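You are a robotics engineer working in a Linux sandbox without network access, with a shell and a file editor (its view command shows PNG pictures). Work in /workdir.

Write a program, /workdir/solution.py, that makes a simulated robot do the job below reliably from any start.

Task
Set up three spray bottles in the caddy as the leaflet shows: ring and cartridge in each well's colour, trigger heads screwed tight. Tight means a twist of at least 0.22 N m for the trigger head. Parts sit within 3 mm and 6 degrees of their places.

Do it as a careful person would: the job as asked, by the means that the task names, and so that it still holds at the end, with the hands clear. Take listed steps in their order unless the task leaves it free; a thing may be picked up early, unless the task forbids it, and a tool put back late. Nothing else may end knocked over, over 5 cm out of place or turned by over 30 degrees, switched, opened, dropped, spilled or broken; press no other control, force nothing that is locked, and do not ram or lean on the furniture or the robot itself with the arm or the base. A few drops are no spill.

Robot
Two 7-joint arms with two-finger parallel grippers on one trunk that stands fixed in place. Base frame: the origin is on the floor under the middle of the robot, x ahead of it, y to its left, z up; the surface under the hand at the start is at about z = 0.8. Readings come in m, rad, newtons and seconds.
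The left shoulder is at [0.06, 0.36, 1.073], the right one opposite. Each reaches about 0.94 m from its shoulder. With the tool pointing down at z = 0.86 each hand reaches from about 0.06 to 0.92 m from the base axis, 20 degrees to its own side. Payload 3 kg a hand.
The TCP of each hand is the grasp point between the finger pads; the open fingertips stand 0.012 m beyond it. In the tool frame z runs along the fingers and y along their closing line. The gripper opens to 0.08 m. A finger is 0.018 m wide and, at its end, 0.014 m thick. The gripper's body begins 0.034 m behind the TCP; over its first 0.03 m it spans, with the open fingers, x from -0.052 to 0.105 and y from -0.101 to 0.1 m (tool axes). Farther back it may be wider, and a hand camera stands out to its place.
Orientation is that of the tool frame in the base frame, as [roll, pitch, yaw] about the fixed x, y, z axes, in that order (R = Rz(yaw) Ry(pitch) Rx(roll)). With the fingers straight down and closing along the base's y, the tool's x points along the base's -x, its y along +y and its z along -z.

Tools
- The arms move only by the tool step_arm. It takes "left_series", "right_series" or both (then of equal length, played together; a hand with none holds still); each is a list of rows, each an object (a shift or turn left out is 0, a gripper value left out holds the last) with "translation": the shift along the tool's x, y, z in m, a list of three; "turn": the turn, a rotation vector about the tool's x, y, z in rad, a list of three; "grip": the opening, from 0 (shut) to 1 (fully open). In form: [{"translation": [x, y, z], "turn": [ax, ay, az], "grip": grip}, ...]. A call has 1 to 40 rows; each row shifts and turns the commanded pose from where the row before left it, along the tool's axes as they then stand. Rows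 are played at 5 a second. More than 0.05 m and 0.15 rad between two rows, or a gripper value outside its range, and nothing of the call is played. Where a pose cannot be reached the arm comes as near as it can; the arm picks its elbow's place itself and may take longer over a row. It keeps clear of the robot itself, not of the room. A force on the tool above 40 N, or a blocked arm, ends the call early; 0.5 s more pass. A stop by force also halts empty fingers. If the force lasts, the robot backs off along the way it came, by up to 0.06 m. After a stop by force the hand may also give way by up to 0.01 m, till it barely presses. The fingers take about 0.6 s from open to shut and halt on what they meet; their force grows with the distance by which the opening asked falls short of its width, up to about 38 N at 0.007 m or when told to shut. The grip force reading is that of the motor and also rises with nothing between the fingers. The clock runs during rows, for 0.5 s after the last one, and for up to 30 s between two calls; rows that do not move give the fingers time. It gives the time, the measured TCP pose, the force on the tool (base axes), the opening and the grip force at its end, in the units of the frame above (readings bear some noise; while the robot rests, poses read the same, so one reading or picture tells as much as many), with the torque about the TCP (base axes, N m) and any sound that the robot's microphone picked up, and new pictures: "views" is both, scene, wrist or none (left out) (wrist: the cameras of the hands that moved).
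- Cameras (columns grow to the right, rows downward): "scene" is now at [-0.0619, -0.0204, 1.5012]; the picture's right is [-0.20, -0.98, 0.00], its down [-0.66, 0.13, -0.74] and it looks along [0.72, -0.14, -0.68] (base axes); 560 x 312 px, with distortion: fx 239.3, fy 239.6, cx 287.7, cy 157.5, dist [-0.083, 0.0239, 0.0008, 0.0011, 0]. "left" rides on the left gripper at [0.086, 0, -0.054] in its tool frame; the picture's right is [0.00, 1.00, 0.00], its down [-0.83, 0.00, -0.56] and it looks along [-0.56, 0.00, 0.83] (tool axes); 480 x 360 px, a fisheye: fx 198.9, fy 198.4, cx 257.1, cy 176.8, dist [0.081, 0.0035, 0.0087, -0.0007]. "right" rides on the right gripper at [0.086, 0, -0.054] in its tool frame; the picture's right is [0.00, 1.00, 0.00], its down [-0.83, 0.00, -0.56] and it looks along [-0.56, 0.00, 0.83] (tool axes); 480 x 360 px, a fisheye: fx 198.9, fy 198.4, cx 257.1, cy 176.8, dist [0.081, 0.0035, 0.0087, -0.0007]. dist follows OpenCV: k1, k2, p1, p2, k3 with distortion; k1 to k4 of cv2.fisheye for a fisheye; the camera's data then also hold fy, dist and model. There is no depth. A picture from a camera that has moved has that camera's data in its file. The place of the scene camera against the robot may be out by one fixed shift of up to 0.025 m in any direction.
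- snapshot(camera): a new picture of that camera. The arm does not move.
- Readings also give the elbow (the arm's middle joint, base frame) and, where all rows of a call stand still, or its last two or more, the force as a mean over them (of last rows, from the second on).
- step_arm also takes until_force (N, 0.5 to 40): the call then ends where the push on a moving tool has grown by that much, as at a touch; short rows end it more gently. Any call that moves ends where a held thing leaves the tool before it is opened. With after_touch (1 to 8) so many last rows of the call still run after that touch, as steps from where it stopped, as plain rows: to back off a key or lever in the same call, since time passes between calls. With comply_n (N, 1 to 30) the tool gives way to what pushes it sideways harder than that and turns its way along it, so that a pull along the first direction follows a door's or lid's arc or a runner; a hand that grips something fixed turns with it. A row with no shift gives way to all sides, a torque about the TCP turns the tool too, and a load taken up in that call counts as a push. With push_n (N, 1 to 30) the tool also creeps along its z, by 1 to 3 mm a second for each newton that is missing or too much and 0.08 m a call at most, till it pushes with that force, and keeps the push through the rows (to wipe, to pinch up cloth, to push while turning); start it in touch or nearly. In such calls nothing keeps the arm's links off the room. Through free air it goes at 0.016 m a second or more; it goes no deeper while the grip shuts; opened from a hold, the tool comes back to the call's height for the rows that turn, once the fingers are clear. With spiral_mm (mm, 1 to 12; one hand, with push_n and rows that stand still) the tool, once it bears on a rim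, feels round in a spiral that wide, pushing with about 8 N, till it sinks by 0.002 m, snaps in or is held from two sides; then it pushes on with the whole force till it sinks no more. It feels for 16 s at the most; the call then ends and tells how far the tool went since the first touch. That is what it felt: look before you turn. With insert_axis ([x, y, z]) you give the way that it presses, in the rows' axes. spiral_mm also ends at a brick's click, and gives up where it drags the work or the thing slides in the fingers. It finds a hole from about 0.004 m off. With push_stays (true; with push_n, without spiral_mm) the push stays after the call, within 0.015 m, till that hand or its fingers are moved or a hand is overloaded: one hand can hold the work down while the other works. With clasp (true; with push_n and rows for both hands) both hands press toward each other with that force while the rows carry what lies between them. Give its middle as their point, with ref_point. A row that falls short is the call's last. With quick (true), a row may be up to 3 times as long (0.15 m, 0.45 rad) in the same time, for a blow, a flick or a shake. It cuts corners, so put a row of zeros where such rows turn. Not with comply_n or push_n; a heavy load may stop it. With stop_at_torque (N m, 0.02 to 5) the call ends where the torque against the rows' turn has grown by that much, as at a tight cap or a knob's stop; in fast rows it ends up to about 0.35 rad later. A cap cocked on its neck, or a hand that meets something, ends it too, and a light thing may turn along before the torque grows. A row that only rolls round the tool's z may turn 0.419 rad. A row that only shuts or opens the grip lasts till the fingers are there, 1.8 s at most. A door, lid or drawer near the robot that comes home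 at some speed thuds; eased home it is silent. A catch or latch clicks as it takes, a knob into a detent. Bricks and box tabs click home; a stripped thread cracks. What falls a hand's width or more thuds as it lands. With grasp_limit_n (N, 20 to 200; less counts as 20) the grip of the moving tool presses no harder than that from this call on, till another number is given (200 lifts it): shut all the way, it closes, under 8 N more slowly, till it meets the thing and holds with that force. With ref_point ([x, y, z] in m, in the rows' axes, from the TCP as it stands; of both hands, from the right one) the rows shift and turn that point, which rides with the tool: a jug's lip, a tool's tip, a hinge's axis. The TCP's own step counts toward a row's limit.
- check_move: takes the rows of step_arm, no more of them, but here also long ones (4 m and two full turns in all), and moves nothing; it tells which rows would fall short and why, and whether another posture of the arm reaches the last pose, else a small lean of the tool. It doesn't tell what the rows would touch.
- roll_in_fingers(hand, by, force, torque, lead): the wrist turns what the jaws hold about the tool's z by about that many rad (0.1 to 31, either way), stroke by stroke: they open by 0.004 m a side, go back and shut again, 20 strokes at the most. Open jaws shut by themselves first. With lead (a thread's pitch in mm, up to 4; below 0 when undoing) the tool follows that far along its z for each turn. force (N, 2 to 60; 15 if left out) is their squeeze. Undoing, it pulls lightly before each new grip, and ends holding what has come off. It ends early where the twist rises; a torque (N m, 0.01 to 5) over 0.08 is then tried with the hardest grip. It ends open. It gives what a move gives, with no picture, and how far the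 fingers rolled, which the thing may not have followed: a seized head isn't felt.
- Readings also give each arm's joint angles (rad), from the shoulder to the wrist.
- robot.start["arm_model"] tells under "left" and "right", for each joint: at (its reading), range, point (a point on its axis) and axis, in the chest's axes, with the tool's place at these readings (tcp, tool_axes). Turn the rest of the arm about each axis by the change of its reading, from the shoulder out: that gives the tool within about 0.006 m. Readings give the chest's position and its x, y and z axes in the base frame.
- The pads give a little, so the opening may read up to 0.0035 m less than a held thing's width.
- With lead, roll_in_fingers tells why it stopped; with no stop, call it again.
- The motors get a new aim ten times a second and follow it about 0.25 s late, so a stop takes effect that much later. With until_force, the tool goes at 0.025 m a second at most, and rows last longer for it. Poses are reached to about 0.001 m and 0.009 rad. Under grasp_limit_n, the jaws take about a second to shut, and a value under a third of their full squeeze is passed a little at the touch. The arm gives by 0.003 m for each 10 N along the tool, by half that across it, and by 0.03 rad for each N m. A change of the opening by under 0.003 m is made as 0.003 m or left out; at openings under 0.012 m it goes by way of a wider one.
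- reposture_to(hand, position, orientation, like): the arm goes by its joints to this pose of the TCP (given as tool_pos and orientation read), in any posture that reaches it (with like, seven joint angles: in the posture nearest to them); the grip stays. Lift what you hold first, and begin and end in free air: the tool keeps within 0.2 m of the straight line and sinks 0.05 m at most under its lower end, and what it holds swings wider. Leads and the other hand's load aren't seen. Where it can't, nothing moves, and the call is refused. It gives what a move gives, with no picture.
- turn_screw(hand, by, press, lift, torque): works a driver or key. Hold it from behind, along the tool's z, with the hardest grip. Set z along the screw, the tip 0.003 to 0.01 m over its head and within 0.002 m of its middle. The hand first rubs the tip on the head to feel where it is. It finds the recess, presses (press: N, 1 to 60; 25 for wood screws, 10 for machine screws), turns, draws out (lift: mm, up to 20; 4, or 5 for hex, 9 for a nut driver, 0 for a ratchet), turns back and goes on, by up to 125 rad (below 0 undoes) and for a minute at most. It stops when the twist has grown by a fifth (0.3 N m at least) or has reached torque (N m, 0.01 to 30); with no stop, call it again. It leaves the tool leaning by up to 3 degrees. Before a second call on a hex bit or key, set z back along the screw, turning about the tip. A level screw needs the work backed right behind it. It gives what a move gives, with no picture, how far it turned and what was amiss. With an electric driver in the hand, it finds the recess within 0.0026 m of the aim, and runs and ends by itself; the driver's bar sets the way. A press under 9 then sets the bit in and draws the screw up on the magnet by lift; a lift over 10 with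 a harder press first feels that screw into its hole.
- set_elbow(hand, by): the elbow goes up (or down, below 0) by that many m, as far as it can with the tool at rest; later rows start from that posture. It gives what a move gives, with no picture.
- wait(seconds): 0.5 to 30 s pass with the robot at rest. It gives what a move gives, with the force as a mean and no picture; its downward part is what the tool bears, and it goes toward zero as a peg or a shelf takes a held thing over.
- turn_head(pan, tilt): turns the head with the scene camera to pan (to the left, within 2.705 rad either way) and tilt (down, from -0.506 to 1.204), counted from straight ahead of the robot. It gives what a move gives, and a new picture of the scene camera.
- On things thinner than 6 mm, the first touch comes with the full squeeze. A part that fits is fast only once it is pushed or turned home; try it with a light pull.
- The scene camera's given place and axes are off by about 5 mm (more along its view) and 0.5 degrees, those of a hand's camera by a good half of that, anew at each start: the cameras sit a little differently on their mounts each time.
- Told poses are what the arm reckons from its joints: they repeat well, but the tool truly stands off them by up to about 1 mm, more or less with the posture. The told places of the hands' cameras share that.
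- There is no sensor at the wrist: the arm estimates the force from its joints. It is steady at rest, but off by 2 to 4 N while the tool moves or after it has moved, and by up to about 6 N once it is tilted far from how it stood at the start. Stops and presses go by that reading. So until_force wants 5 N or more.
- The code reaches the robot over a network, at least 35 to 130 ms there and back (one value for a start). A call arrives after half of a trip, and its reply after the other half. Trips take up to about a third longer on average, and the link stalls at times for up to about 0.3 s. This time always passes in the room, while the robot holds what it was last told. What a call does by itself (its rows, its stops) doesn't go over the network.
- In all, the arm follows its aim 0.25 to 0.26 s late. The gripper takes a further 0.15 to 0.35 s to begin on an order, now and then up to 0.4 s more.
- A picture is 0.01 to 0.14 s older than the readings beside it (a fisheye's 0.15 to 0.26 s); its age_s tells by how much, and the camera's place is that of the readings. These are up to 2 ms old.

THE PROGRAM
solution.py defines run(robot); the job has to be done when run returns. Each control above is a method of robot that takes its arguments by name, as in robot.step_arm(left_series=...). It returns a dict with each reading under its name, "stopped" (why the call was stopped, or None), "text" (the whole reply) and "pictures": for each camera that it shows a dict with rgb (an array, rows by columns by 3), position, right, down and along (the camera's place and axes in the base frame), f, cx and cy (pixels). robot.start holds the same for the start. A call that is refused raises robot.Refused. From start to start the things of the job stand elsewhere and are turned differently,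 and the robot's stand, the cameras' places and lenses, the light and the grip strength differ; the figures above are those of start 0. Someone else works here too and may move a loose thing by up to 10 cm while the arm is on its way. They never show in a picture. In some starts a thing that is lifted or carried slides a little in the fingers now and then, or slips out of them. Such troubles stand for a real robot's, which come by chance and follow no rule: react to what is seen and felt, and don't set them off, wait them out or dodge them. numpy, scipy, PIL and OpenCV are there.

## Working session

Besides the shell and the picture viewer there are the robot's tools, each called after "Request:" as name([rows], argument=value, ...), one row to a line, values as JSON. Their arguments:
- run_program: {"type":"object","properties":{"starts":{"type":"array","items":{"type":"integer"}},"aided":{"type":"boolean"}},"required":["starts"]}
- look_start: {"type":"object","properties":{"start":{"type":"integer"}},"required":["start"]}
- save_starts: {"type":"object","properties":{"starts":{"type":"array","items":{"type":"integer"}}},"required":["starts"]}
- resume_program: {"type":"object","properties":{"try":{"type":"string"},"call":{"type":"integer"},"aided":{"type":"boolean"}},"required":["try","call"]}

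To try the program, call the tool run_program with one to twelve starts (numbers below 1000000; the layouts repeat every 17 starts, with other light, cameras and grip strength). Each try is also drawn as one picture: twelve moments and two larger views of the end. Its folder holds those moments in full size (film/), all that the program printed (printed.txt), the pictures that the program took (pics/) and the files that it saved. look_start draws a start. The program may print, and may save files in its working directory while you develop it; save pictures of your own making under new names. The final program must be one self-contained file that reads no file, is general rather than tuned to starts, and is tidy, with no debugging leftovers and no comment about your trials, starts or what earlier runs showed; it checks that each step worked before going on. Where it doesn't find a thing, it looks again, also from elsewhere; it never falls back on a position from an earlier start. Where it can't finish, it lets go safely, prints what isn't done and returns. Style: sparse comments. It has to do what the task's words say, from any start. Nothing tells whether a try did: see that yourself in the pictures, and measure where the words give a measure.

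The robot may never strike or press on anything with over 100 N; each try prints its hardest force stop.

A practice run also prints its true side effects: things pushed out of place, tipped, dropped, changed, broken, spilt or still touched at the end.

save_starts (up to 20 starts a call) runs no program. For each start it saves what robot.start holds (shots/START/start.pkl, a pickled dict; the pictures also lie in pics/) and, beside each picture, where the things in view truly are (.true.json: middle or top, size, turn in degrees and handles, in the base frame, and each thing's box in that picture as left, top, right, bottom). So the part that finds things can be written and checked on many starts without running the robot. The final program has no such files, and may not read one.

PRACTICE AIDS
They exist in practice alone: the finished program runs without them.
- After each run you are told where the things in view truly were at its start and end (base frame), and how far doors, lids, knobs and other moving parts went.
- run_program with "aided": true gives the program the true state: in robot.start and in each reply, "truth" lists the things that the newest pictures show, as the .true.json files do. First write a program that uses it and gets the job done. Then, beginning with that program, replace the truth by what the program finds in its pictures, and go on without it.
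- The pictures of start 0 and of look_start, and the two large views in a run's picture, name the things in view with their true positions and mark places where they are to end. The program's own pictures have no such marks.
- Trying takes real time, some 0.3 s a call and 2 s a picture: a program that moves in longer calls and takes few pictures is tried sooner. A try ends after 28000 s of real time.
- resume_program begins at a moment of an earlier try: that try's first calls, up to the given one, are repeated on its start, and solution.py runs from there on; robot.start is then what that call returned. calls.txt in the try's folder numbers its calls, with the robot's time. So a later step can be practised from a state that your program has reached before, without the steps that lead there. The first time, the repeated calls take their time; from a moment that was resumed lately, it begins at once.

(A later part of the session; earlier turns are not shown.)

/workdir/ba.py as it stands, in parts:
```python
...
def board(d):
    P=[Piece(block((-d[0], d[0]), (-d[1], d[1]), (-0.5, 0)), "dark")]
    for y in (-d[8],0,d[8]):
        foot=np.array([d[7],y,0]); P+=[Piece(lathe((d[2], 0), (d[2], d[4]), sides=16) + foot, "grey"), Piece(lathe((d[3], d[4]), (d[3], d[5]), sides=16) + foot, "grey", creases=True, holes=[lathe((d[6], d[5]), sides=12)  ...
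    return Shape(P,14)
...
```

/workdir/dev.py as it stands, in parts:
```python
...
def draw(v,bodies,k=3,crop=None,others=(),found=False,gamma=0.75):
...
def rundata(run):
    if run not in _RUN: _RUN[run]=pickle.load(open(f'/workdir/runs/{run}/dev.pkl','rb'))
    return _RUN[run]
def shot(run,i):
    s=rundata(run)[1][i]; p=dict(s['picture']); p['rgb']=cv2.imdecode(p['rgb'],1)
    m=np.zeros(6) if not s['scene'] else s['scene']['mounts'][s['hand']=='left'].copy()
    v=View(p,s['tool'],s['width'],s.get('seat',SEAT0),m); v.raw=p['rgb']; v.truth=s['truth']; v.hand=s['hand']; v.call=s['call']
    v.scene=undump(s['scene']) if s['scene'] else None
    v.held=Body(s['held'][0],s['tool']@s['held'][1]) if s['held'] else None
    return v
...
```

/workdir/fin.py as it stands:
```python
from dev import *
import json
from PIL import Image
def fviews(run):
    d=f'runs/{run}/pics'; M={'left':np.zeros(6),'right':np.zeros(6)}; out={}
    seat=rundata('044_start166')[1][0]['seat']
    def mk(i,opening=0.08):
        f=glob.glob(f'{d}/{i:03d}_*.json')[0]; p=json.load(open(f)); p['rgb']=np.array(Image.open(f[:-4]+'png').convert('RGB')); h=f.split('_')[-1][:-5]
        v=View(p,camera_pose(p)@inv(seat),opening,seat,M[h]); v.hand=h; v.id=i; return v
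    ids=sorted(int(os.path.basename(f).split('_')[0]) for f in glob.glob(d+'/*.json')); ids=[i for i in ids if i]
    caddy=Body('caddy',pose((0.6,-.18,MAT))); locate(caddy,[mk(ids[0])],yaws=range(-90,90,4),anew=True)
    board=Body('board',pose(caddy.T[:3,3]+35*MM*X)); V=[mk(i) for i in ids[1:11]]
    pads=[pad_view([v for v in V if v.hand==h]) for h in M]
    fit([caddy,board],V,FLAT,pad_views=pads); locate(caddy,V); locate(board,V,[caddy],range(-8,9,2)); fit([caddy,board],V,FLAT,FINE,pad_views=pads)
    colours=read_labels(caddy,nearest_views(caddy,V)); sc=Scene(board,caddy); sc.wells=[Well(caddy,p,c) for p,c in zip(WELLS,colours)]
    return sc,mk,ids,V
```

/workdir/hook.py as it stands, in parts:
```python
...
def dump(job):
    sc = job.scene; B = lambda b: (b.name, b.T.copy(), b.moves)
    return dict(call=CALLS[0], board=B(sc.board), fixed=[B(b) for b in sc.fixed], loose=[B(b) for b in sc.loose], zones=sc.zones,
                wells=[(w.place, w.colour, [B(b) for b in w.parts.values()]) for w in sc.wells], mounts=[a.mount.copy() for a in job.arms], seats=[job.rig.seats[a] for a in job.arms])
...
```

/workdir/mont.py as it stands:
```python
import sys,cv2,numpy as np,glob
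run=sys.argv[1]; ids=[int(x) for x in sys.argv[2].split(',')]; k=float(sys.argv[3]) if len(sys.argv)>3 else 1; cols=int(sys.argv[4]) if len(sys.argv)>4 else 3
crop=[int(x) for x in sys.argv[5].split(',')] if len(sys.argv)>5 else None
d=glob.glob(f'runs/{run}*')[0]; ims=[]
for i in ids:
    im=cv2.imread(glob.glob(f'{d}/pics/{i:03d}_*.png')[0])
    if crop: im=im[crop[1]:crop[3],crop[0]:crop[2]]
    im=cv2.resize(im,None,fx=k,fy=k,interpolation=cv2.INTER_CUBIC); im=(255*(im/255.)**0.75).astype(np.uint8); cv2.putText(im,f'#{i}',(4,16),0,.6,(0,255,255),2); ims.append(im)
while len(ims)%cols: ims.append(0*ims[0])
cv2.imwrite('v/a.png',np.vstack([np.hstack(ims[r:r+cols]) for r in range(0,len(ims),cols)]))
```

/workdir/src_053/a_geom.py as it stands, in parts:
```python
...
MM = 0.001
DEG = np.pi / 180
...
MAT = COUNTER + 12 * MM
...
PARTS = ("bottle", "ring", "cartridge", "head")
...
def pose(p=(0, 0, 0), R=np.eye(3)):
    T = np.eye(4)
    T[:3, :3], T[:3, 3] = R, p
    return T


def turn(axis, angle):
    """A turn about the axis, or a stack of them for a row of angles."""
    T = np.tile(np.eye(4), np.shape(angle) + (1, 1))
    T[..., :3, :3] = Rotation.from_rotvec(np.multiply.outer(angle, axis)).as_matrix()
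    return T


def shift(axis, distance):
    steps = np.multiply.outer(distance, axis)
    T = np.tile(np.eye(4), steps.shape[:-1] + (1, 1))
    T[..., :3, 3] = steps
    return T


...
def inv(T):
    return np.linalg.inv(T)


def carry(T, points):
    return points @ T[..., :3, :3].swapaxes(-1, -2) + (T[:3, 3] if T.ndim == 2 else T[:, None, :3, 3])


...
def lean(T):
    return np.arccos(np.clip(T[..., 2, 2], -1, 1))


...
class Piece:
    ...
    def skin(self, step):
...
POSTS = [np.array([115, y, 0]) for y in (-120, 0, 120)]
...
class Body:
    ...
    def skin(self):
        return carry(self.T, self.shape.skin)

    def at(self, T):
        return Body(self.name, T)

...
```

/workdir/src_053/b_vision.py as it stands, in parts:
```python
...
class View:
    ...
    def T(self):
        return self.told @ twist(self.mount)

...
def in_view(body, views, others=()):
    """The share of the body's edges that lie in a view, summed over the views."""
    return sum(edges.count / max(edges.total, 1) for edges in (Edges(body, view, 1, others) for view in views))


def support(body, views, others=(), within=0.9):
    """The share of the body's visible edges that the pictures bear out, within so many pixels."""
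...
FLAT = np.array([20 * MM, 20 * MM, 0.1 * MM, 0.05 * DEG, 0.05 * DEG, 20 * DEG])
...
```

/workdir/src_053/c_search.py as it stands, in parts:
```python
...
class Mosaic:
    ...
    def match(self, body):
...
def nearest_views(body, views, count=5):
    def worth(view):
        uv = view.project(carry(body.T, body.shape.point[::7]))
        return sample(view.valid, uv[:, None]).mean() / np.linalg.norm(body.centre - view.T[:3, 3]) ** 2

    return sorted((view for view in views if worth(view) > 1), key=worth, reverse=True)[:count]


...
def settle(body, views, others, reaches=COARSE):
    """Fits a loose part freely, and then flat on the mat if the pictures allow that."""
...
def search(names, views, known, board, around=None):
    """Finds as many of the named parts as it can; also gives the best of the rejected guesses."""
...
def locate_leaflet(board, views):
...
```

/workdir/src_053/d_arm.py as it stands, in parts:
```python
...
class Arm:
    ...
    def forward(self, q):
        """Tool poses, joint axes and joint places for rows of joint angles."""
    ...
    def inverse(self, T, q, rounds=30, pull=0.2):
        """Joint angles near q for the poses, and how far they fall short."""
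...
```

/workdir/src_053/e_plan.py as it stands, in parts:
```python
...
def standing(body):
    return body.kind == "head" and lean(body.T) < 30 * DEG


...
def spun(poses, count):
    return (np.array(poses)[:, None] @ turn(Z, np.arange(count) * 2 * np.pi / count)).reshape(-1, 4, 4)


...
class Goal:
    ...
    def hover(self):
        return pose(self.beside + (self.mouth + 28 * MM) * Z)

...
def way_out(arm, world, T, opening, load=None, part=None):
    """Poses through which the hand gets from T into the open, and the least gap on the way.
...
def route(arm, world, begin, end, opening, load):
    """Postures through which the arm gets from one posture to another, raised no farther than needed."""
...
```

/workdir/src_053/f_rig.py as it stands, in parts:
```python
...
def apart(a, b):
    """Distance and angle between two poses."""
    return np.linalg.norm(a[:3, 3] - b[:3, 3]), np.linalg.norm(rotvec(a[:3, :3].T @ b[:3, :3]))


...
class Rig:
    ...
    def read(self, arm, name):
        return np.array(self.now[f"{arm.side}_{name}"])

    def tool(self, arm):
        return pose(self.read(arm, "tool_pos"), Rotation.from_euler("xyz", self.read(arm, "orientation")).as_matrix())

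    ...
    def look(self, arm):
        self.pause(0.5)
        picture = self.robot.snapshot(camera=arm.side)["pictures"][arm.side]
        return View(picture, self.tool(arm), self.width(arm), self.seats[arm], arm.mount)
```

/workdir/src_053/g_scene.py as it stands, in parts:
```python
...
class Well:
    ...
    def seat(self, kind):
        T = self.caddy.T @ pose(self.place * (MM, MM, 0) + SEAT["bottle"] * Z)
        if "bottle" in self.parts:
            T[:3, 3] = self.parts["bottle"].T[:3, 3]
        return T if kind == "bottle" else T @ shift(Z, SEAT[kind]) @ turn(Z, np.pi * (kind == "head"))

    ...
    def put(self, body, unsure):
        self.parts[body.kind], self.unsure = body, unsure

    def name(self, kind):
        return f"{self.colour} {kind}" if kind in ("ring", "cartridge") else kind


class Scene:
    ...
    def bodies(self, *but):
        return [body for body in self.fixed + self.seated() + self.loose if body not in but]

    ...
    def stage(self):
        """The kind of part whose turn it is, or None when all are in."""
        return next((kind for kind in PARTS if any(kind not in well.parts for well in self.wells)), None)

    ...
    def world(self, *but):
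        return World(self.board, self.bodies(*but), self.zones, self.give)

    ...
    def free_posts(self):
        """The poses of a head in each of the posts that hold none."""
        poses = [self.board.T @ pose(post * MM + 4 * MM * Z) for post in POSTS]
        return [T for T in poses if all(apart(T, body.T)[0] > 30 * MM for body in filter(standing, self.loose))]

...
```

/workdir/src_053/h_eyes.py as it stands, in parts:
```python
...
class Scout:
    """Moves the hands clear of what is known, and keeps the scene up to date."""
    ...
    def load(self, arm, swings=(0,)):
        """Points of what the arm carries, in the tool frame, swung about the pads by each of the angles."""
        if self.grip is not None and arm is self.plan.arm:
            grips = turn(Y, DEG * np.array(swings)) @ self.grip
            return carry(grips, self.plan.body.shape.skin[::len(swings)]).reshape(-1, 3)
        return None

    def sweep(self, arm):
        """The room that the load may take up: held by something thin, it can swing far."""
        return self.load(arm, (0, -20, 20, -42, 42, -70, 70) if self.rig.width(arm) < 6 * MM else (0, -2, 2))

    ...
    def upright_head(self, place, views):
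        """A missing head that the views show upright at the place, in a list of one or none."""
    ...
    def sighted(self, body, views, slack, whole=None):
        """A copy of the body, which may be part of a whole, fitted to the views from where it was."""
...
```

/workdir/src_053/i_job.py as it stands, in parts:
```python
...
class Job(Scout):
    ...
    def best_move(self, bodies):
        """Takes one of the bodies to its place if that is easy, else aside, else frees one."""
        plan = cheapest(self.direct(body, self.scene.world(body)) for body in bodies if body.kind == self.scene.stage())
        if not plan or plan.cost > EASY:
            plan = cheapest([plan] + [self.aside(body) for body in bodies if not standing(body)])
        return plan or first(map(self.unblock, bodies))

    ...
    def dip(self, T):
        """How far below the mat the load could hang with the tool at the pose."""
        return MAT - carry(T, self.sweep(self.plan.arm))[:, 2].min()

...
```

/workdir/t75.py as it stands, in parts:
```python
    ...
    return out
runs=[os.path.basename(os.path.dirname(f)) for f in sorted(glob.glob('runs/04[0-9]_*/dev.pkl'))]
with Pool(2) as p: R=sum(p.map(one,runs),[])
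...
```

View /workdir/v/a.png

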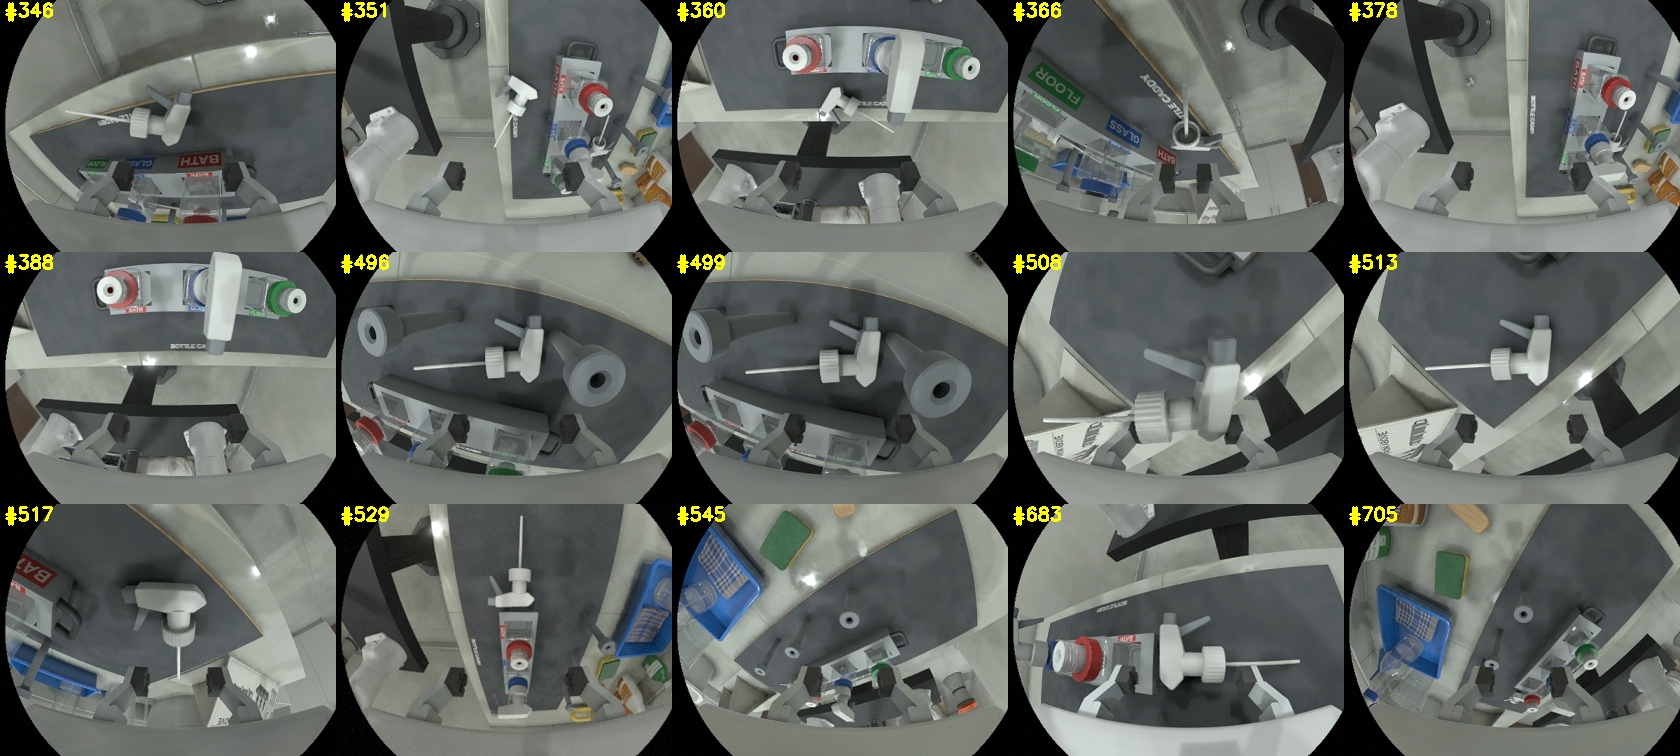

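```bash
cd /workdir && cat > t77.py <<'E'
from fin import *
run='053_start245'
sc,mk,ids,V=fviews(run)
L=[l.split() for l in open(f'runs/{run}/calls.txt')]
snaps=[l for l in L if l[3]=='snapshot']
C={i:int(s[0]) for i,s in zip(ids,snaps)}
for a,b in ((346,351),(366,378),(517,529)):
    print(a,' '.join(f"{l[0]}:{float(l[1]):.1f}{l[3][:2]}" for l in L[C[a]-1:C[b]]))
for w in sc.wells:
    for k in PARTS:
        if k=='head' and w.colour!='blue': continue
        w.put(Body(w.name(k),w.seat(k)),False)
print('board',sc.board.T[:3,3])
s=Scout.__new__(Scout); s.scene=sc; s.grip=None
R=[mk(i) for i in (351,354,357,360)]
found,_=search(['head'],R,[sc.board]+sc.bodies(),sc.board,np.array([.46,-.24,MAT]))
for b in found: print(b.score,b.middle,b.T[:3,0],b.T[:3,2],b.T[:3,3], b.skin[:,0].min())
for i in (346,366,517): 
    v=mk(i); print(i,v.tool[:3,3],v.tool[:3,2],v.tool[:3,1])
pickle.dump(found[0].T,open('t77.pkl','wb'))
for group in ((482,485,488,491),(552,555,558,561),(534,537,540),(712,715,718,721),(666,669,672,676),(565,568,572,575,578,583,589,593,596,599)):
    W=[mk(i) for i in group]
    print(group,[[(round(h.score,2),round(in_view(h,nearest_views(h,W),[sc.board]+sc.bodies()),2),np.round(h.T[:3,3]-p[:3,3],3).tolist(),round(lean(h.T)/DEG)) for h in s.upright_head(p,W)] for p in sc.free_posts()])
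E
python t77.py
```

```text
346 304:603.5sn 305:607.2st 306:609.4re 307:610.5st 308:611.5wa 309:611.6sn
366 323:643.1sn 324:646.5st 325:647.7st 326:651.1st 327:651.8st 328:653.8re 329:655.3wa 330:658.7st 331:661.6re 332:664.4re 333:665.8st 334:666.8wa 335:666.8sn
517 466:1031.9sn 467:1035.3st 468:1036.3st 469:1039.8st 470:1041.2re 471:1043.2re 472:1044.7wa 473:1048.1st 474:1050.4re 475:1053.5re 476:1054.6wa 477:1054.6sn
board [ 0.6191 -0.2794  0.8122]
0.8212607619027495 [ 0.4811 -0.2166  0.8265] [-0.872   0.4893  0.0115] [ 0.4774  0.8555 -0.2005] [ 0.4253 -0.3238  0.8511] 0.42366393968069993
346 [ 0.4845 -0.1784  0.905 ] [-0.0321 -0.1527 -0.9878] [ 0.2794  0.9475 -0.1555]
366 [ 0.4443 -0.287   0.9023] [ 0.1953  0.3098 -0.9305] [-0.877   0.4799 -0.0243]
517 [ 0.5055 -0.0279  0.8975] [ 0.2043  0.1884 -0.9606] [-0.6814  0.7319 -0.0014]
(482, 485, 488, 491) [[], [], []]
(552, 555, 558, 561) [[], [], []]
(534, 537, 540) [[(np.float64(0.54), np.float64(0.25), [0.007, -0.01, 0.005], 8)], [], []]
(712, 715, 718, 721) [[], [], []]
(666, 669, 672, 676) [[], [], []]
(565, 568, 572, 575, 578, 583, 589, 593, 596, 599) [[], [], []]
```

```bash
cd /workdir && cat > t78.py <<'E'
from fin import *
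run='053_start245'
sc,mk,ids,V=fviews(run)
out=[]
for i in ids:
    if i>690:
        v=mk(i); h=v.tool[2,3]-MAT
        if abs(h-.21)>.004 and abs(h-.25)>.004 and abs(h-.3)>.004 and abs(h-.27)>.004 and abs(h-.32)>.004 and abs(h-.37)>.004: out.append(i); print(i,v.hand,v.tool[:3,3])
print(','.join(map(str,out)))
os.system(f"python mont.py {run} {','.join(map(str,out[:10]))} 0.55 5")
E
python t78.py
```

```text
705 right [ 0.7321 -0.4017  1.0389]
830 right [ 0.5252 -0.0641  0.9182]
851 right [ 0.7414 -0.2849  1.0361]
989 right [ 0.5322 -0.0627  0.9261]
1010 right [ 0.7366 -0.2746  1.0381]
705,830,851,989,1010
```

View /workdir/v/a.png

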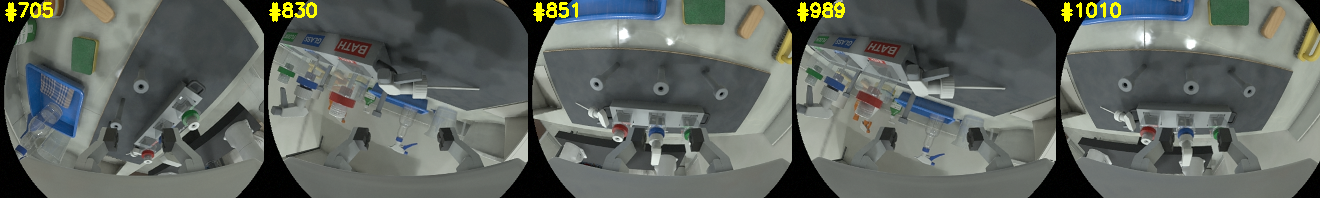

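```bash
cd /workdir && cat > t79.py <<'E'
from fin import *
run='053_start245'
sc,mk,ids,V=fviews(run)
for w in sc.wells:
    for k in PARTS:
        if k=='head' and w.colour!='blue': continue
        w.put(Body(w.name(k),w.seat(k)),False)
s=Scout.__new__(Scout); s.scene=sc; s.grip=None
ims=[]
for group,pt,aims in (((690,694,697,700),(.57,-.05),(830,989)),((351,354,357,360),(.46,-.24),(346,366))):
    sc.loose=[]
    R=[mk(i) for i in group]
    b=search(['head'],R,[sc.board]+sc.bodies(),sc.board,np.array([*pt,MAT]))[0][0]; sc.loose=[b]; print(b.score,b.centre,b.T[:3,0],b.T[:3,2])
    for i in aims:
        v=mk(i,.05)
        a=s.sighted(b,[v],FLAT); f=s.sighted(b.at(a.T@turn(Z,np.pi)),[v],FLAT,b)
        print(i,round(a.score,2),round(f.score,2),(a.centre-b.centre)/MM,apart(a.T,b.T)[1]/DEG,in_view(b,[v],[sc.board]+sc.bodies(b)))
        if i!=989: ims.append(draw(v,[a],2,(b.centre,90),[sc.board]+sc.bodies(b)))
    if 830 in aims: ims.append(draw(mk(830,.05),[b],2,(b.centre,90),[sc.board]+sc.bodies(b)))
cv2.imwrite('v/a.png',np.hstack(ims)[...,::-1])
E
python t79.py
```

```text
0.6288573985815108 [ 0.5833 -0.0499  0.827 ] [-0.1258 -0.3168 -0.9401] [-0.035  -0.9456  0.3234]
830 0.35 0.34 [0.3593 0.4277 0.0104] 0.7558688507446605 0.9506172839506173
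989 0.42 0.45 [-1.8543  0.3862  0.0099] 0.978281227623358 0.95
0.8212607619027495 [ 0.4508 -0.2513  0.8358] [-0.872   0.4893  0.0115] [ 0.4774  0.8555 -0.2005]
346 0.81 0.61 [-0.4813 -0.0926  0.0173] 0.2607774152897721 1.0
366 0.75 0.53 [ 0.4215 -0.1577  0.0155] 0.1047350426208621 1.0
```

View /workdir/v/a.png

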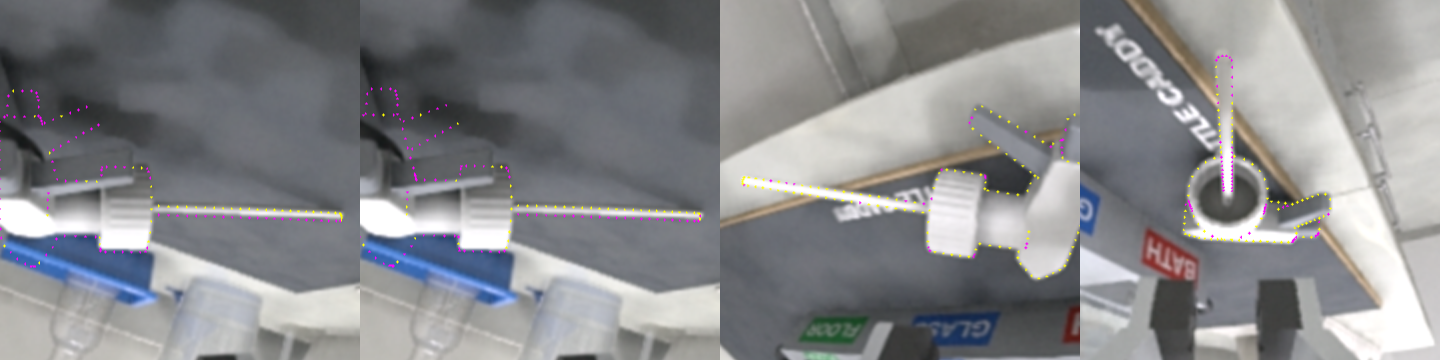

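```bash
cd /workdir && cat > t80.py <<'E'
from fin import *
run='053_start245'
sc,mk,ids,V=fviews(run)
for w in sc.wells:
    for k in PARTS:
        if k=='head' and w.colour!='blue': continue
        w.put(Body(w.name(k),w.seat(k)),False)
sc.fixed=[sc.caddy,locate_leaflet(sc.board,[v for v in V if v.hand=='left'])]; sc.zones=[]
st=pickle.load(open('shots/7/start.pkl','rb'))
J=Job.__new__(Job); J.scene=sc; J.grip=None; J.arms=[Arm(s,st) for s in ('right','left')]; J.clear=set()
b=Body('head',pickle.load(open('t77.pkl','rb')))
v=mk(496); o=search(['head'],[mk(i) for i in (482,485,488,491)],[sc.board]+sc.bodies(),sc.board,np.array([.7,-.33,MAT]))[0]
sc.loose=[b]+o
for failed in (0,1):
    p=J.best_move([b]); T=p.pick@p.hold
    print(p.arm.side,p.goal.kind,round(p.cost,1),'w',p.width,'rough',p.rough,'hold',p.hold[:3,3]/MM,'tool',T[:3,3],T[:3,2],'place',carry(p.place,b.shape.middle))
    b.failed.append(T)
    J.plan=p; J.grip=inv(p.shut)
    class R: 
        def width(self,a): return p.width
    J.rig=R(); w=sc.world(b)
    way,gap=way_out(p.arm,w,T,p.width,J.load(p.arm)); U=way[-1]; U=shift(Z,max(J.dip(U)+.015,0))@U
    p.goal.mouth=max(p.goal.mouth,J.dip(p.place@p.shut)) if p.goal.kind=='mat' else p.goal.mouth
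    q0=p.arm.inverse(U[None],p.q_pick[None],15,0)[0][0]; E=p.goal.hover@p.place@p.shut; q1=p.arm.inverse(E[None],p.q_place[None],15,0)[0][0]
    stops=route(p.arm,w,q0,q1,p.width,J.sweep(p.arm))
    for q in [q0,*stops]:
        F=p.arm.forward(q[None])[0][0]; print('   tcp',F[:3,3],'load',carry(F@J.grip,b.shape.middle))
    J.grip=None
E
python t80.py; grep -l "on the floor" -r runs/*/printed.txt 2>/dev/null | head; for r in 04 05; do cat runs/${r}*/printed.txt | grep -c "left the tool\|slipped out\|lost its part"; done; ls -d runs/0[45]* | wc -l; grep -c "Not done" runs/0[45]*/printed.txt | grep -v ":0"
```

```text
right mat 9.5 w 0.004 rough True hold [-0.0112  0.4873 72.8135] tool [ 0.4601 -0.2614  0.837 ] [ 0.1536  0.2882 -0.9452] place [ 0.689  -0.5295  0.8272]
   tcp [ 0.4601 -0.2614  0.955 ] load [ 0.4816 -0.2168  0.9444]
   tcp [ 0.4601 -0.2614  1.105 ] load [ 0.4816 -0.2168  1.0944]
   tcp [ 0.6413 -0.5159  1.105 ] load [ 0.689  -0.5295  1.0949]
   tcp [ 0.6413 -0.5159  0.9202] load [ 0.689  -0.5295  0.9101]
right mat 10.6 w 0.059000000000000004 rough True hold [ 15.0631   7.4203 123.6649] tool [ 0.472  -0.2094  0.8338] [-0.0123 -0.1188 -0.9928] place [ 0.5089 -0.5894  0.8272]
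   tcp [ 0.472  -0.2094  0.9038] load [ 0.4812 -0.2165  0.8964]
   tcp [ 0.472  -0.2094  1.035 ] load [ 0.4812 -0.2165  1.0276]
   tcp [ 0.5028 -0.5994  1.035 ] load [ 0.5089 -0.5894  1.0279]
   tcp [ 0.5028 -0.5994  0.9123] load [ 0.5089 -0.5894  0.9052]
32
8
90
runs/044_start166/printed.txt:1
runs/046_start191/printed.txt:1
runs/046_start199/printed.txt:1
runs/047_start202/printed.txt:1
runs/047_start203/printed.txt:1
runs/047_start204/printed.txt:1
runs/047_start205/printed.txt:1
runs/053_start245/printed.txt:1
```

```bash
cd /workdir && sed -n 1,200p hook.py | cut -c1-220 | head -90; grep -n -B4 -A6 "left the tool" runs/049_start225/log.txt | cut -c1-200 | head -30
```

```text
# ======== dev hooks
import os, pickle, time, traceback
np.set_printoptions(suppress=True, linewidth=200, precision=1)
LOG = open("log.txt", "w"); SHOTS = []; STATES = []; CALLS = [0]; JOB = [None]; T0 = time.process_time()
def log(*a): print(f"[{CALLS[0]} {JOB[0].rig.now['clock']:.0f}s c{time.process_time()-T0:.0f}]", *a, file=LOG, flush=True)
class Spy:
    def __init__(s, r): s.r, s.start, s.Refused, s.last = r, r.start, r.Refused, None
    def __getattr__(s, k):
        def f(**a):
            CALLS[0] += 1
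            try: s.last = getattr(s.r, k)(**a)
            except s.Refused as e: log("  refused", k, str(e)[:100]); raise
            extra = [l[:110] for l in s.last["text"].split("\n") if "sound" in l or "heard" in l]
            if "spiral_mm" in a: log("  spiral", s.last["text"][:300].replace("\n", " "))
            if s.last["stopped"] or extra: log("  stop:", k, (s.last["stopped"] or "")[:90].replace("the force on the tool changed by as much as was asked", "F"), *extra)
            return s.last
        return f
def rel(p): return np.round((p[:3] - JOB[0].scene.board.T[:3, 3]) * 1000).astype(int)
def truth_err(b):
    tr = JOB[0].rig.robot.last.get("truth") or []
    key = {"caddy": "bottle caddy", "board": "bottle caddy board", "bottle": "square bottle", "head": "trigger head"}.get(b.name)
    if b.name == "post": return ""
    tr = [t for t in tr if (t["name"] == key if key else t["name"].startswith(b.name.split()[0]) and t["name"].endswith(b.kind))]
    if not tr: return ""
    t = min(tr, key=lambda t: np.linalg.norm(b.centre - t["centre"]))
    d = (b.centre - t["centre"]) * 1000
    return f"err{d[:2] if b.name == 'board' else d} tilt {lean(b.T)/DEG:.0f}/{t['tilt']} yaw {t['yaw']}"
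def diff(a, b):
    return f"{(a[:3, 3] - b[:3, 3]) * 1000} {rotvec(a[:3, :3] @ b[:3, :3].T) / DEG}"
def hook(cls, name):
    def deco(f):
        old = getattr(cls, name); setattr(cls, name, lambda self, *a, **k: f(old, self, *a, **k))
    return deco
def dump(job):
    sc = job.scene; B = lambda b: (b.name, b.T.copy(), b.moves)
    return dict(call=CALLS[0], board=B(sc.board), fixed=[B(b) for b in sc.fixed], loose=[B(b) for b in sc.loose], zones=sc.zones,
                wells=[(w.place, w.colour, [B(b) for b in w.parts.values()]) for w in sc.wells], mounts=[a.mount.copy() for a in job.arms], seats=[job.rig.seats[a] for a in job.arms])
def undump(d):
    def B(x):
        b = Body(x[0], x[1]); b.moves = x[2]; return b
    fixed = [B(x) for x in d["fixed"]]; sc = Scene(B(d["board"]), fixed[0]); sc.fixed, sc.zones = fixed, d["zones"]
    sc.loose = [B(x) for x in d["loose"]]
    for place, colour, parts in d["wells"]:
        w = Well(sc.caddy, place, colour); w.parts = {b.kind: b for b in map(B, parts)}; sc.wells.append(w)
    return sc
@hook(Rig, "look")
def _(old, self, arm):
    v = old(self, arm); r = self.robot.last; p = dict(r["pictures"][arm.side]); job = JOB[0]
    p["rgb"] = cv2.imencode(".png", np.asarray(p["rgb"]))[1]
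    SHOTS.append(dict(picture=p, tool=v.tool, width=self.width(arm), hand=arm.side, seat=self.seats[arm], call=CALLS[0], truth=r.get("truth"), scene=job.scene and dump(job),
                      held=job.held() and (job.plan.body.name, job.grip.copy())))
    return v
@hook(Job, "choose")
def _(old, self):
    STATES.append(dump(self)); pickle.dump((STATES, SHOTS), open("dev.pkl", "wb"))
    p = old(self); T, P = p.pick @ p.hold, p.place @ p.shut
    log(f"PLAN {p.body.name} {rel(p.body.centre)} -> {p.goal.kind} {rel(p.place[:, 3])} {p.arm.side} cost {p.cost:.0f} rough {p.rough} w{p.width*1000:.0f} o{p.opening*1000:.0f} z{p.hold[2,3]*1000:.0f} tilt {180-lean(T)/D
    return p
@hook(Scout, "find_parts")
def _(old, self, *a):
    old(self, *a); sc = self.scene
    log("FOUND", *[f"{b.name[0]}{b.kind[0].upper()}{rel(b.centre)[:2]}t{lean(b.T)/DEG:.0f}:{b.score:.2f}" for b in sc.loose], "missing", sc.missing(), "fixed", len(sc.fixed))
@hook(Scout, "sighted")
def _(old, self, body, views, *a):
    s = old(self, body, views, *a)
    log(f"  track {body.name} #{len(SHOTS)-1} s{s.score:.2f}", f"d{(s.centre - body.centre)[:2]*1000} {rotvec(s.T[:3,:3]@body.T[:3,:3].T)[2]/DEG:.1f}", truth_err(s))
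    return s
@hook(Job, "seen_grip")
def _(old, self, view, *a):
    g = old(self, view, *a)
    if g is None: log(f'  grip #{len(SHOTS)-1} NONE', truth_err(self.plan.body.at(view.tool @ self.grip))); return g
    b = self.plan.body.at(view.tool @ g); head = b.kind == "head"
    log(f"  grip #{len(SHOTS)-1} w{self.rig.width(self.plan.arm)*1000:.1f} s{support(Body('held head', b.T) if head else b,[view],within=1.5):.2f}", f"tube {support(Body('tube', b.T),[view]):.2f}" * (head and a == (True,
    return g
@hook(Job, "screw")
def _(old, self, well):
    arm = self.plan.arm; h = lambda: wrap(heading((inv(well.seat("head")) @ self.rig.tool(arm) @ self.grip)[:3, 0])) / DEG
    log(f"  SCREW from {h():.1f} z{self.rig.tool(arm)[2,3]:.4f} j7 {self.rig.joints(arm)[6]:.2f}"); r = old(self, well); log(f"  SCREWED to {h():.1f}"); return r
@hook(Job, "enter")
def _(old, self, plan, T, off):
    b = plan.body.at(self.rig.tool(plan.arm) @ self.grip); e = truth_err(b); old(self, plan, T, off)
    log(f"  enter left {(self.rig.tool(plan.arm) - T)[2, 3] * 1000:.1f} w{self.rig.width(plan.arm)*1000:.1f}", e)
@hook(Job, "make_fast")
def _(old, self, well): log("FAST", well.top.name); old(self, well)
@hook(Job, "step")
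def _(old, self, doubt):
    try: old(self, doubt)
    except Trouble: raise
106-[341 679s c100]   grip #58 w34.5 s0.68  [ 11.4   0.1 -16.7] [ 0.  -9.1  0. ] err[0.7 0.8 0.1] tilt 9/10 yaw -102.0
107-[341 679s c100]   enter left 80.0 w34.5 err[1.1 1.6 1. ] tilt 1/3 yaw -103.0
108-[344 683s c101]   grip #59 w34.5 s0.44 tube 0.75 [ 11.3   0.  -14.7] [ 0.  -7.7  0. ] err[ 1.   0.5 -0.1] tilt 8/10 yaw -101.0
109-[344 683s c101]   track post #59 s0.78 d[ 0.1 -0.2] -0.0 
110:[347 690s c101]   stop: step_arm stopped in row 4 (right hand): the held thing left the tool; the commanded pose is now the
111-[347 692s c101]   slide off [-0.8 -1.4 10.2] [ 0.3 -0.1  0.3] [-2.4  2.4  1.6]
112-[347 692s c101]   enter left 90.7 w2.4 err[ 1.   0.5 -0.1] tilt 8/10 yaw -101.0
113-[350 695s c103]   grip #60 NONE err[  1.    3.3 -16.4] tilt 0/30 yaw -116.0
114-[350 695s c103] TROUBLE the head has swung in the fingers
115-[357 704s c104]   stop: step_arm stopped in row 16 (right hand): F; the
116-[357 708s c104]   slide off [ 0.4  0.3 36.6] [-0.1  0.1  0.3] [-1.9  0.1 -0.9]
--
186-[552 1123s c133]   track head #88 s0.58 d[ 1.1 -0.1] 0.8 err[ 0.6 -0.5 -1.5] tilt 0/0 yaw -90.0
187-[552 1123s c133]   track head #88 s0.59 d[0. 0.] -0.0 err[ 0.7 -0.5 -1.5] tilt 0/0 yaw -90.0
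188-[552 1123s c138] PLAN head [-114  -14   25] -> mat [ -15 -325   39] right cost 24 rough True w59 o71 z124 tilt 12/15
189-[558 1134s c139]   track head #89 s0.79 d[ 0.5 -1.4] -0.1 err[ 0.4 -0.4  0.7] tilt 101/101 yaw 100.0
190:[561 1139s c139]   stop: step_arm stopped in row 8 (right hand): the held thing left the tool; the commanded pose is now the
191-[561 1141s c139]   slide off [  6.5  -2.2 -34.3] [ 0.  -0.1  0.1] [ 0.   1.  -1.6]
192-[561 1141s c139] TROUBLE the right hand was stopped or lost its part on the way up
193-[579 1171s c142] FOUND hH[-122  -16]t102:0.69 missing [] fixed 2
194-[579 1171s c148] PLAN head [-122  -16   25] -> mat [  11 -246   39] right cost 23 rough True w59 o76 z123 tilt 10/13
195-[585 1189s c148]   track head #94 s0.73 d[-0.  -0.4] 0.1 err[ 0.2 -0.7  0.7] tilt 102/101 yaw 106.0
196-[595 1216s c148]   slide off [-0.1 -0.1  3.4] [-0.3  0.1  0.2] [0.7 0.5 6.8]
--
204-[617 1259s c151]   enter left -0.2 w34.5 err[ 0.2 -1.4  0.2] tilt 4/2 yaw -106.0
205-[621 1265s c151]   track head #100 s0.40 d[-1.   3.6] -4.6 err[ 0.1  3.  -1.1] tilt 0/0 yaw -106.0
206-[621 1265s c151] PLAN head [ 101 -114   81] -> well [-34  99  18] right cost 16 rough False w21 o44 z149 tilt 13/13
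207-[629 1276s c151]   track head #101 s0.53 d[-0.2 -2.7] 3.1 err[-0.1  0.2 -1.1] tilt 0/0 yaw -106.0
208:[633 1287s c151]   stop: reposture_to stopped (right hand): the held thing left the tool; the commanded pose is now the measured heard: thud
209:[633 1289s c151] TROUBLE the right arm did not get there (stopped (right hand): the held thing left the tool; the commanded pose is now the measured one)
```

```bash
cd /workdir && cat > t81.py <<'E'
import re,glob
n=0;runs=0
for f in sorted(glob.glob('runs/0[345]*/log.txt')):
    L=open(f).read().split('\n'); runs+=1; plan=None; k=0; last=-9
    for i,l in enumerate(L):
        if ' PLAN ' in l: plan=l.split('] ',1)[1]; k=0
        if 'left the tool' in l and 'stop:' in l and plan and not k:
            k=1; how='R' if 'reposture' in l else 'S'
            name=plan.split(' [')[0][5:]; tag=name[0]+name.split()[-1][0].upper()
            nxt=[m for m in L[i:] if ' PLAN ' in m][:1]
            j=L.index(nxt[0]) if nxt else len(L)
            F=[m for m in L[i:j] if 'FOUND' in m]
            before=[m for m in L[:i] if 'FOUND' in m][-1]
            got=re.findall(tag+r'\[[^\]]*\]t\d+',F[-1]) if F else []
            miss=F[-1].split('missing')[1].split('fixed')[0] if F else ''
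            p=re.sub(r'\s+',' ',plan); m=re.match(r'PLAN (.*?) \[ ?(-?\d+) (-?\d+).*?-> (\w+) \[ ?(-?\d+) (-?\d+).* w(\d+)',p)
            print(f[5:8],f.split('start')[1][:3],how,'thud' if 'thud' in l else '-',*m.groups(),'=>',re.sub(r'\s+',' ',got[-1][2:]) if got else '',miss.strip() if '[]' not in miss else ''); n+=1
print(n,runs)
E
python t81.py
```

```text
032 12/ R thud green ring -22 -322 well -35 -102 44 => [ -17 -224]t0 
032 12/ R thud blue cartridge 128 -225 well -36 0 28 => [ 35 -30]t85 
032 23/ R - head 22 -214 post 115 -120 36 => [ -29 -234]t101 
032 23/ S - head 38 77 mat 183 -205 59 => [ 111 -207]t101 
032 34/ R thud red cartridge 42 -189 well -35 100 28 => [ 34 -113]t0 
032 34/ S - red cartridge 34 -113 well -35 100 28 => [ 35 -115]t0 
037 104 R - head 152 -35 mat -134 -127 4 => [177 3]t91 
037 104 S - head 177 3 mat -127 -123 59 => [200 1]t91 
037 104 R thud head 120 -259 post 115 -120 36 => [105 126]t4 
037 123 R - head 140 34 mat 22 -205 4 =>  Traceback (most recent call last):
  File "/workdir/t81.py", line 13, in <module>
    before=[m for m in L[:i] if 'FOUND' in m][-1]
           ~~~~~~~~~~~~~~~~~~~~~~~~~~~~~~~~~~^^^^
IndexError: list index out of range
```

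```bash
cd /workdir && sed -i '/before=/d' t81.py && python t81.py | tail -n +11 | cut -c1-110
```

```text
040 123 R - head 157 5 mat 65 -288 12 => [148 31]t102 
042 142 S - head 39 77 mat 171 -246 59 => [119 112]t7 
042 151 S - head 102 -116 well -34 1 21 => [ 102 -118]t1 
044 157 S - bottle -4 232 well -35 0 49 => [ -4 231]t0 
044 162 S - head -7 -278 post 115 -120 36 =>  
044 167 R thud head 102 -115 well -35 100 21 => [-17 374]t82 
044 171 S - head 103 -115 well -37 102 21 => [ 102 -117]t0 
044 173 S - head 103 -115 well -33 101 21 => [ 102 -117]t0 
047 202 R thud bottle 46 50 mat -110 -330 28 =>  
048 206 R thud head 152 -35 mat -133 -127 4 => [ -84 -395]t102 
048 210 R thud bottle 107 252 well -35 -100 49 => [186 151]t99 
048 212 R thud blue cartridge 40 -419 well -35 -1 28 => [ 11 -225]t83 
048 212 R thud head 104 -114 well -34 -101 21 => [ 19 167]t82 
048 213 S thud bottle 101 81 well -35 -99 49 => [104 63]t0 
048 213 S - red cartridge -95 -299 well -35 100 28 => [ -95 -299]t0 
049 223 S - bottle -5 227 well -35 -100 49 =>  
049 225 S - head 47 -294 post 115 -120 36 =>  
049 225 S - head -114 -14 mat -15 -325 59 => [-122 -16]t102 
049 225 R thud head 101 -114 well -34 99 21 => [ 51 -76]t76 
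29 73
```

```bash
cd /workdir && cat > t82.py <<'E'
from fin import *
from multiprocessing import Pool
def groups(tools):
    i=11
    while i<len(tools)-2:
        j=i
        while j<len(tools) and j<i+4 and abs(tools[j][2,3]-MAT-.21)<.004 and np.linalg.norm((tools[j]-tools[i])[:2,3])<.09: j+=1
        if j-i>=3: yield list(range(i,j)); i=j
        else: i+=1
def probe(sc,W,place):
    others=[sc.board]+[b for b in sc.bodies() if not (b.kind=='head' and standing(b) and apart(b.T,place)[0]<.03)]
    guesses=[Body('head',T) for T in spun([place],36)]; near=nearest_views(guesses[0],W)
    guesses.sort(key=lambda g:-support(g,near,others,2))
    for g in guesses[:3]: settle(g,W,others)
    h=max(guesses,key=lambda g:g.score)
    return round(h.score,2),round(in_view(h,nearest_views(h,W),others),2),round(lean(h.T)/DEG),round(apart(h.T,place)[0]/MM)
def one(run):
    out=[]
    if run.startswith('053'):
        sc,mk,ids,V=fviews(run)
        for w in sc.wells:
            for k in PARTS:
                if k!='head' or w.colour=='blue': w.put(Body(w.name(k),w.seat(k)),False)
        for g in groups([mk(i).tool if i>380 else pose() for i in ids]):
            W=[mk(ids[k]) for k in g]
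            for p in sc.free_posts(): out.append((run,ids[g[0]],False,*probe(sc,W,p)))
        return out
    S=rundata(run)[1]
    for g in groups([s['tool'] for s in S]):
        if g[-1]+1>=len(S) or not S[g[-1]+1]['scene']: continue
        W=[shot(run,k) for k in g]; sc=shot(run,g[-1]+1).scene
        if sc.stage()!='head': continue
        for post in POSTS:
            p=sc.board.T@pose(post*MM+4*MM*Z); there=any(standing(b) and apart(b.T,p)[0]<.03 for b in sc.loose)
            out.append((run,g[0],there,*probe(sc,W,p)))
    return out
runs=['053_start245']+[os.path.basename(os.path.dirname(f)) for f in sorted(glob.glob('runs/04[0-9]_*/dev.pkl'))]
with Pool(2) as p: R=sum(p.map(one,runs,1),[])
print(len(R))
for r in R:
    if r[2] or r[3]>.36: print(*r)
E
time python t82.py
```

```text
231
053_start245 381 False 0.49 0.37 3 5
053_start245 381 False 0.4 0.94 8 7
053_start245 381 False 0.43 1.2 2 11
053_start245 447 False 0.41 1.25 3 17
053_start245 463 False 0.42 0.78 12 25
053_start245 529 False 0.42 0.47 15 32
053_start245 529 False 0.38 1.21 4 10
053_start245 604 False 0.47 0.36 2 11
053_start245 619 False 0.39 1.22 2 17
053_start245 634 False 0.52 0.2 9 6
053_start245 634 False 0.43 0.21 4 10
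053_start245 650 False 0.55 0.14 3 4
053_start245 650 False 0.38 1.66 7 18
053_start245 690 False 0.42 0.99 5 19
053_start245 690 False 0.41 0.51 2 15
053_start245 759 False 0.51 0.36 2 12
053_start245 778 False 0.41 0.94 5 16
053_start245 778 False 0.51 0.17 8 15
053_start245 797 False 0.5 0.24 11 10
053_start245 836 False 0.46 0.66 1 14
053_start245 941 False 0.39 1.29 2 18
053_start245 956 False 0.38 0.59 3 5
053_start245 995 False 0.37 1.0 6 11
053_start245 995 False 0.43 0.44 2 8
042_start140 65 True 0.74 2.86 0 1
042_start140 74 False 0.44 1.11 0 7
042_start141 55 True 0.72 2.73 0 1
042_start141 64 False 0.38 0.73 16 16
042_start142 63 True 0.49 0.17 7 17
042_start151 47 True 0.69 2.36 1 2
044_start162 58 False 0.46 0.32 3 16
044_start162 58 False 0.61 0.2 11 28
044_start166 64 False 0.39 0.81 3 12
044_start166 68 False 0.48 0.49 15 26
044_start166 68 False 0.45 0.66 1 11
044_start167 82 False 0.73 0.14 2 7
044_start167 82 False 0.52 0.64 6 17
044_start167 99 False 0.51 0.6 3 18
044_start167 99 False 0.48 0.39 5 11
044_start171 68 True 0.65 2.08 0 1
044_start172 44 False 0.37 0.7 4 21
044_start173 55 False 0.38 0.71 3 11
044_start173 55 False 0.39 0.25 3 4
044_start173 75 True 0.68 2.1 0 1
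047_start205 127 False 0.42 0.52 15 32
047_start205 140 False 0.41 0.3 4 21
047_start205 140 False 0.47 0.3 8 32
047_start205 140 False 0.43 0.44 8 8
047_start205 166 False 0.37 0.68 6 8
047_start205 166 False 0.44 0.38 10 11
047_start205 170 False 0.5 0.16 6 11
047_start205 170 False 0.45 0.2 15 26
047_start205 170 False 0.52 0.37 8 27
047_start205 196 False 0.54 0.42 20 36
047_start205 196 False 0.63 0.14 4 11
047_start205 196 False 0.39 0.81 12 34
047_start205 200 False 0.38 0.7 5 15
047_start205 200 False 0.48 0.35 5 14
047_start205 214 False 0.52 0.2 7 14
047_start205 214 False 0.37 0.94 5 26
047_start205 214 False 0.43 0.93 19 59
048_start212 88 False 0.39 0.26 6 12
049_start225 73 False 0.72 0.12 6 12
049_start225 73 False 0.37 1.04 7 8
049_start225 133 True 0.68 2.88 0 1
real	1m18.050s
user	2m30.534s
sys	0m2.151s
```

```bash
cd /workdir && cat > t83.py <<'E'
from fin import *
run='053_start245'
sc,mk,ids,V=fviews(run)
for w in sc.wells:
    for k in PARTS[:3]: w.put(Body(w.name(k),w.seat(k)),False)
O=[sc.board]+sc.bodies()
for name,g in (('survey',ids[1:11]),('all',(565,568,572,575,578,583,589,593,596,599)),('all2',(724,727,731,734,737,743,746,750,753,756)),('caddy',(482,485,488,491)),('post',(552,555,558,561)),('front',(378,381,385,388))):
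    W=[mk(i) for i in g]; r=[]
    for p in sc.free_posts()+[w.seat('head') for w in sc.wells]:
        h=Body('head',p); r.append(round(in_view(h,nearest_views(h,W),O),1))
    h=Body('head',sc.wells[1].seat('head')); settle(h,W,O)
    print(name,np.array(r),'blue head',round(h.score,2))
E
python t83.py
```

```text
survey [2.2 3.5 3.1 3.7 4.1 3.5] blue head 0.21
all [2.9 2.8 3.3 3.8 3.3 3.4] blue head 0.44
all2 [3.5 3.4 3.5 3.9 3.5 3.7] blue head 0.53
caddy [1.2 2.7 1.1 2.9 3.2 2.9] blue head 0.61
post [3.  2.8 1.9 0.1 1.3 2.8] blue head 0.71
front [0.9 1.2 1.1 2.5 2.9 1.7] blue head 0.73
```

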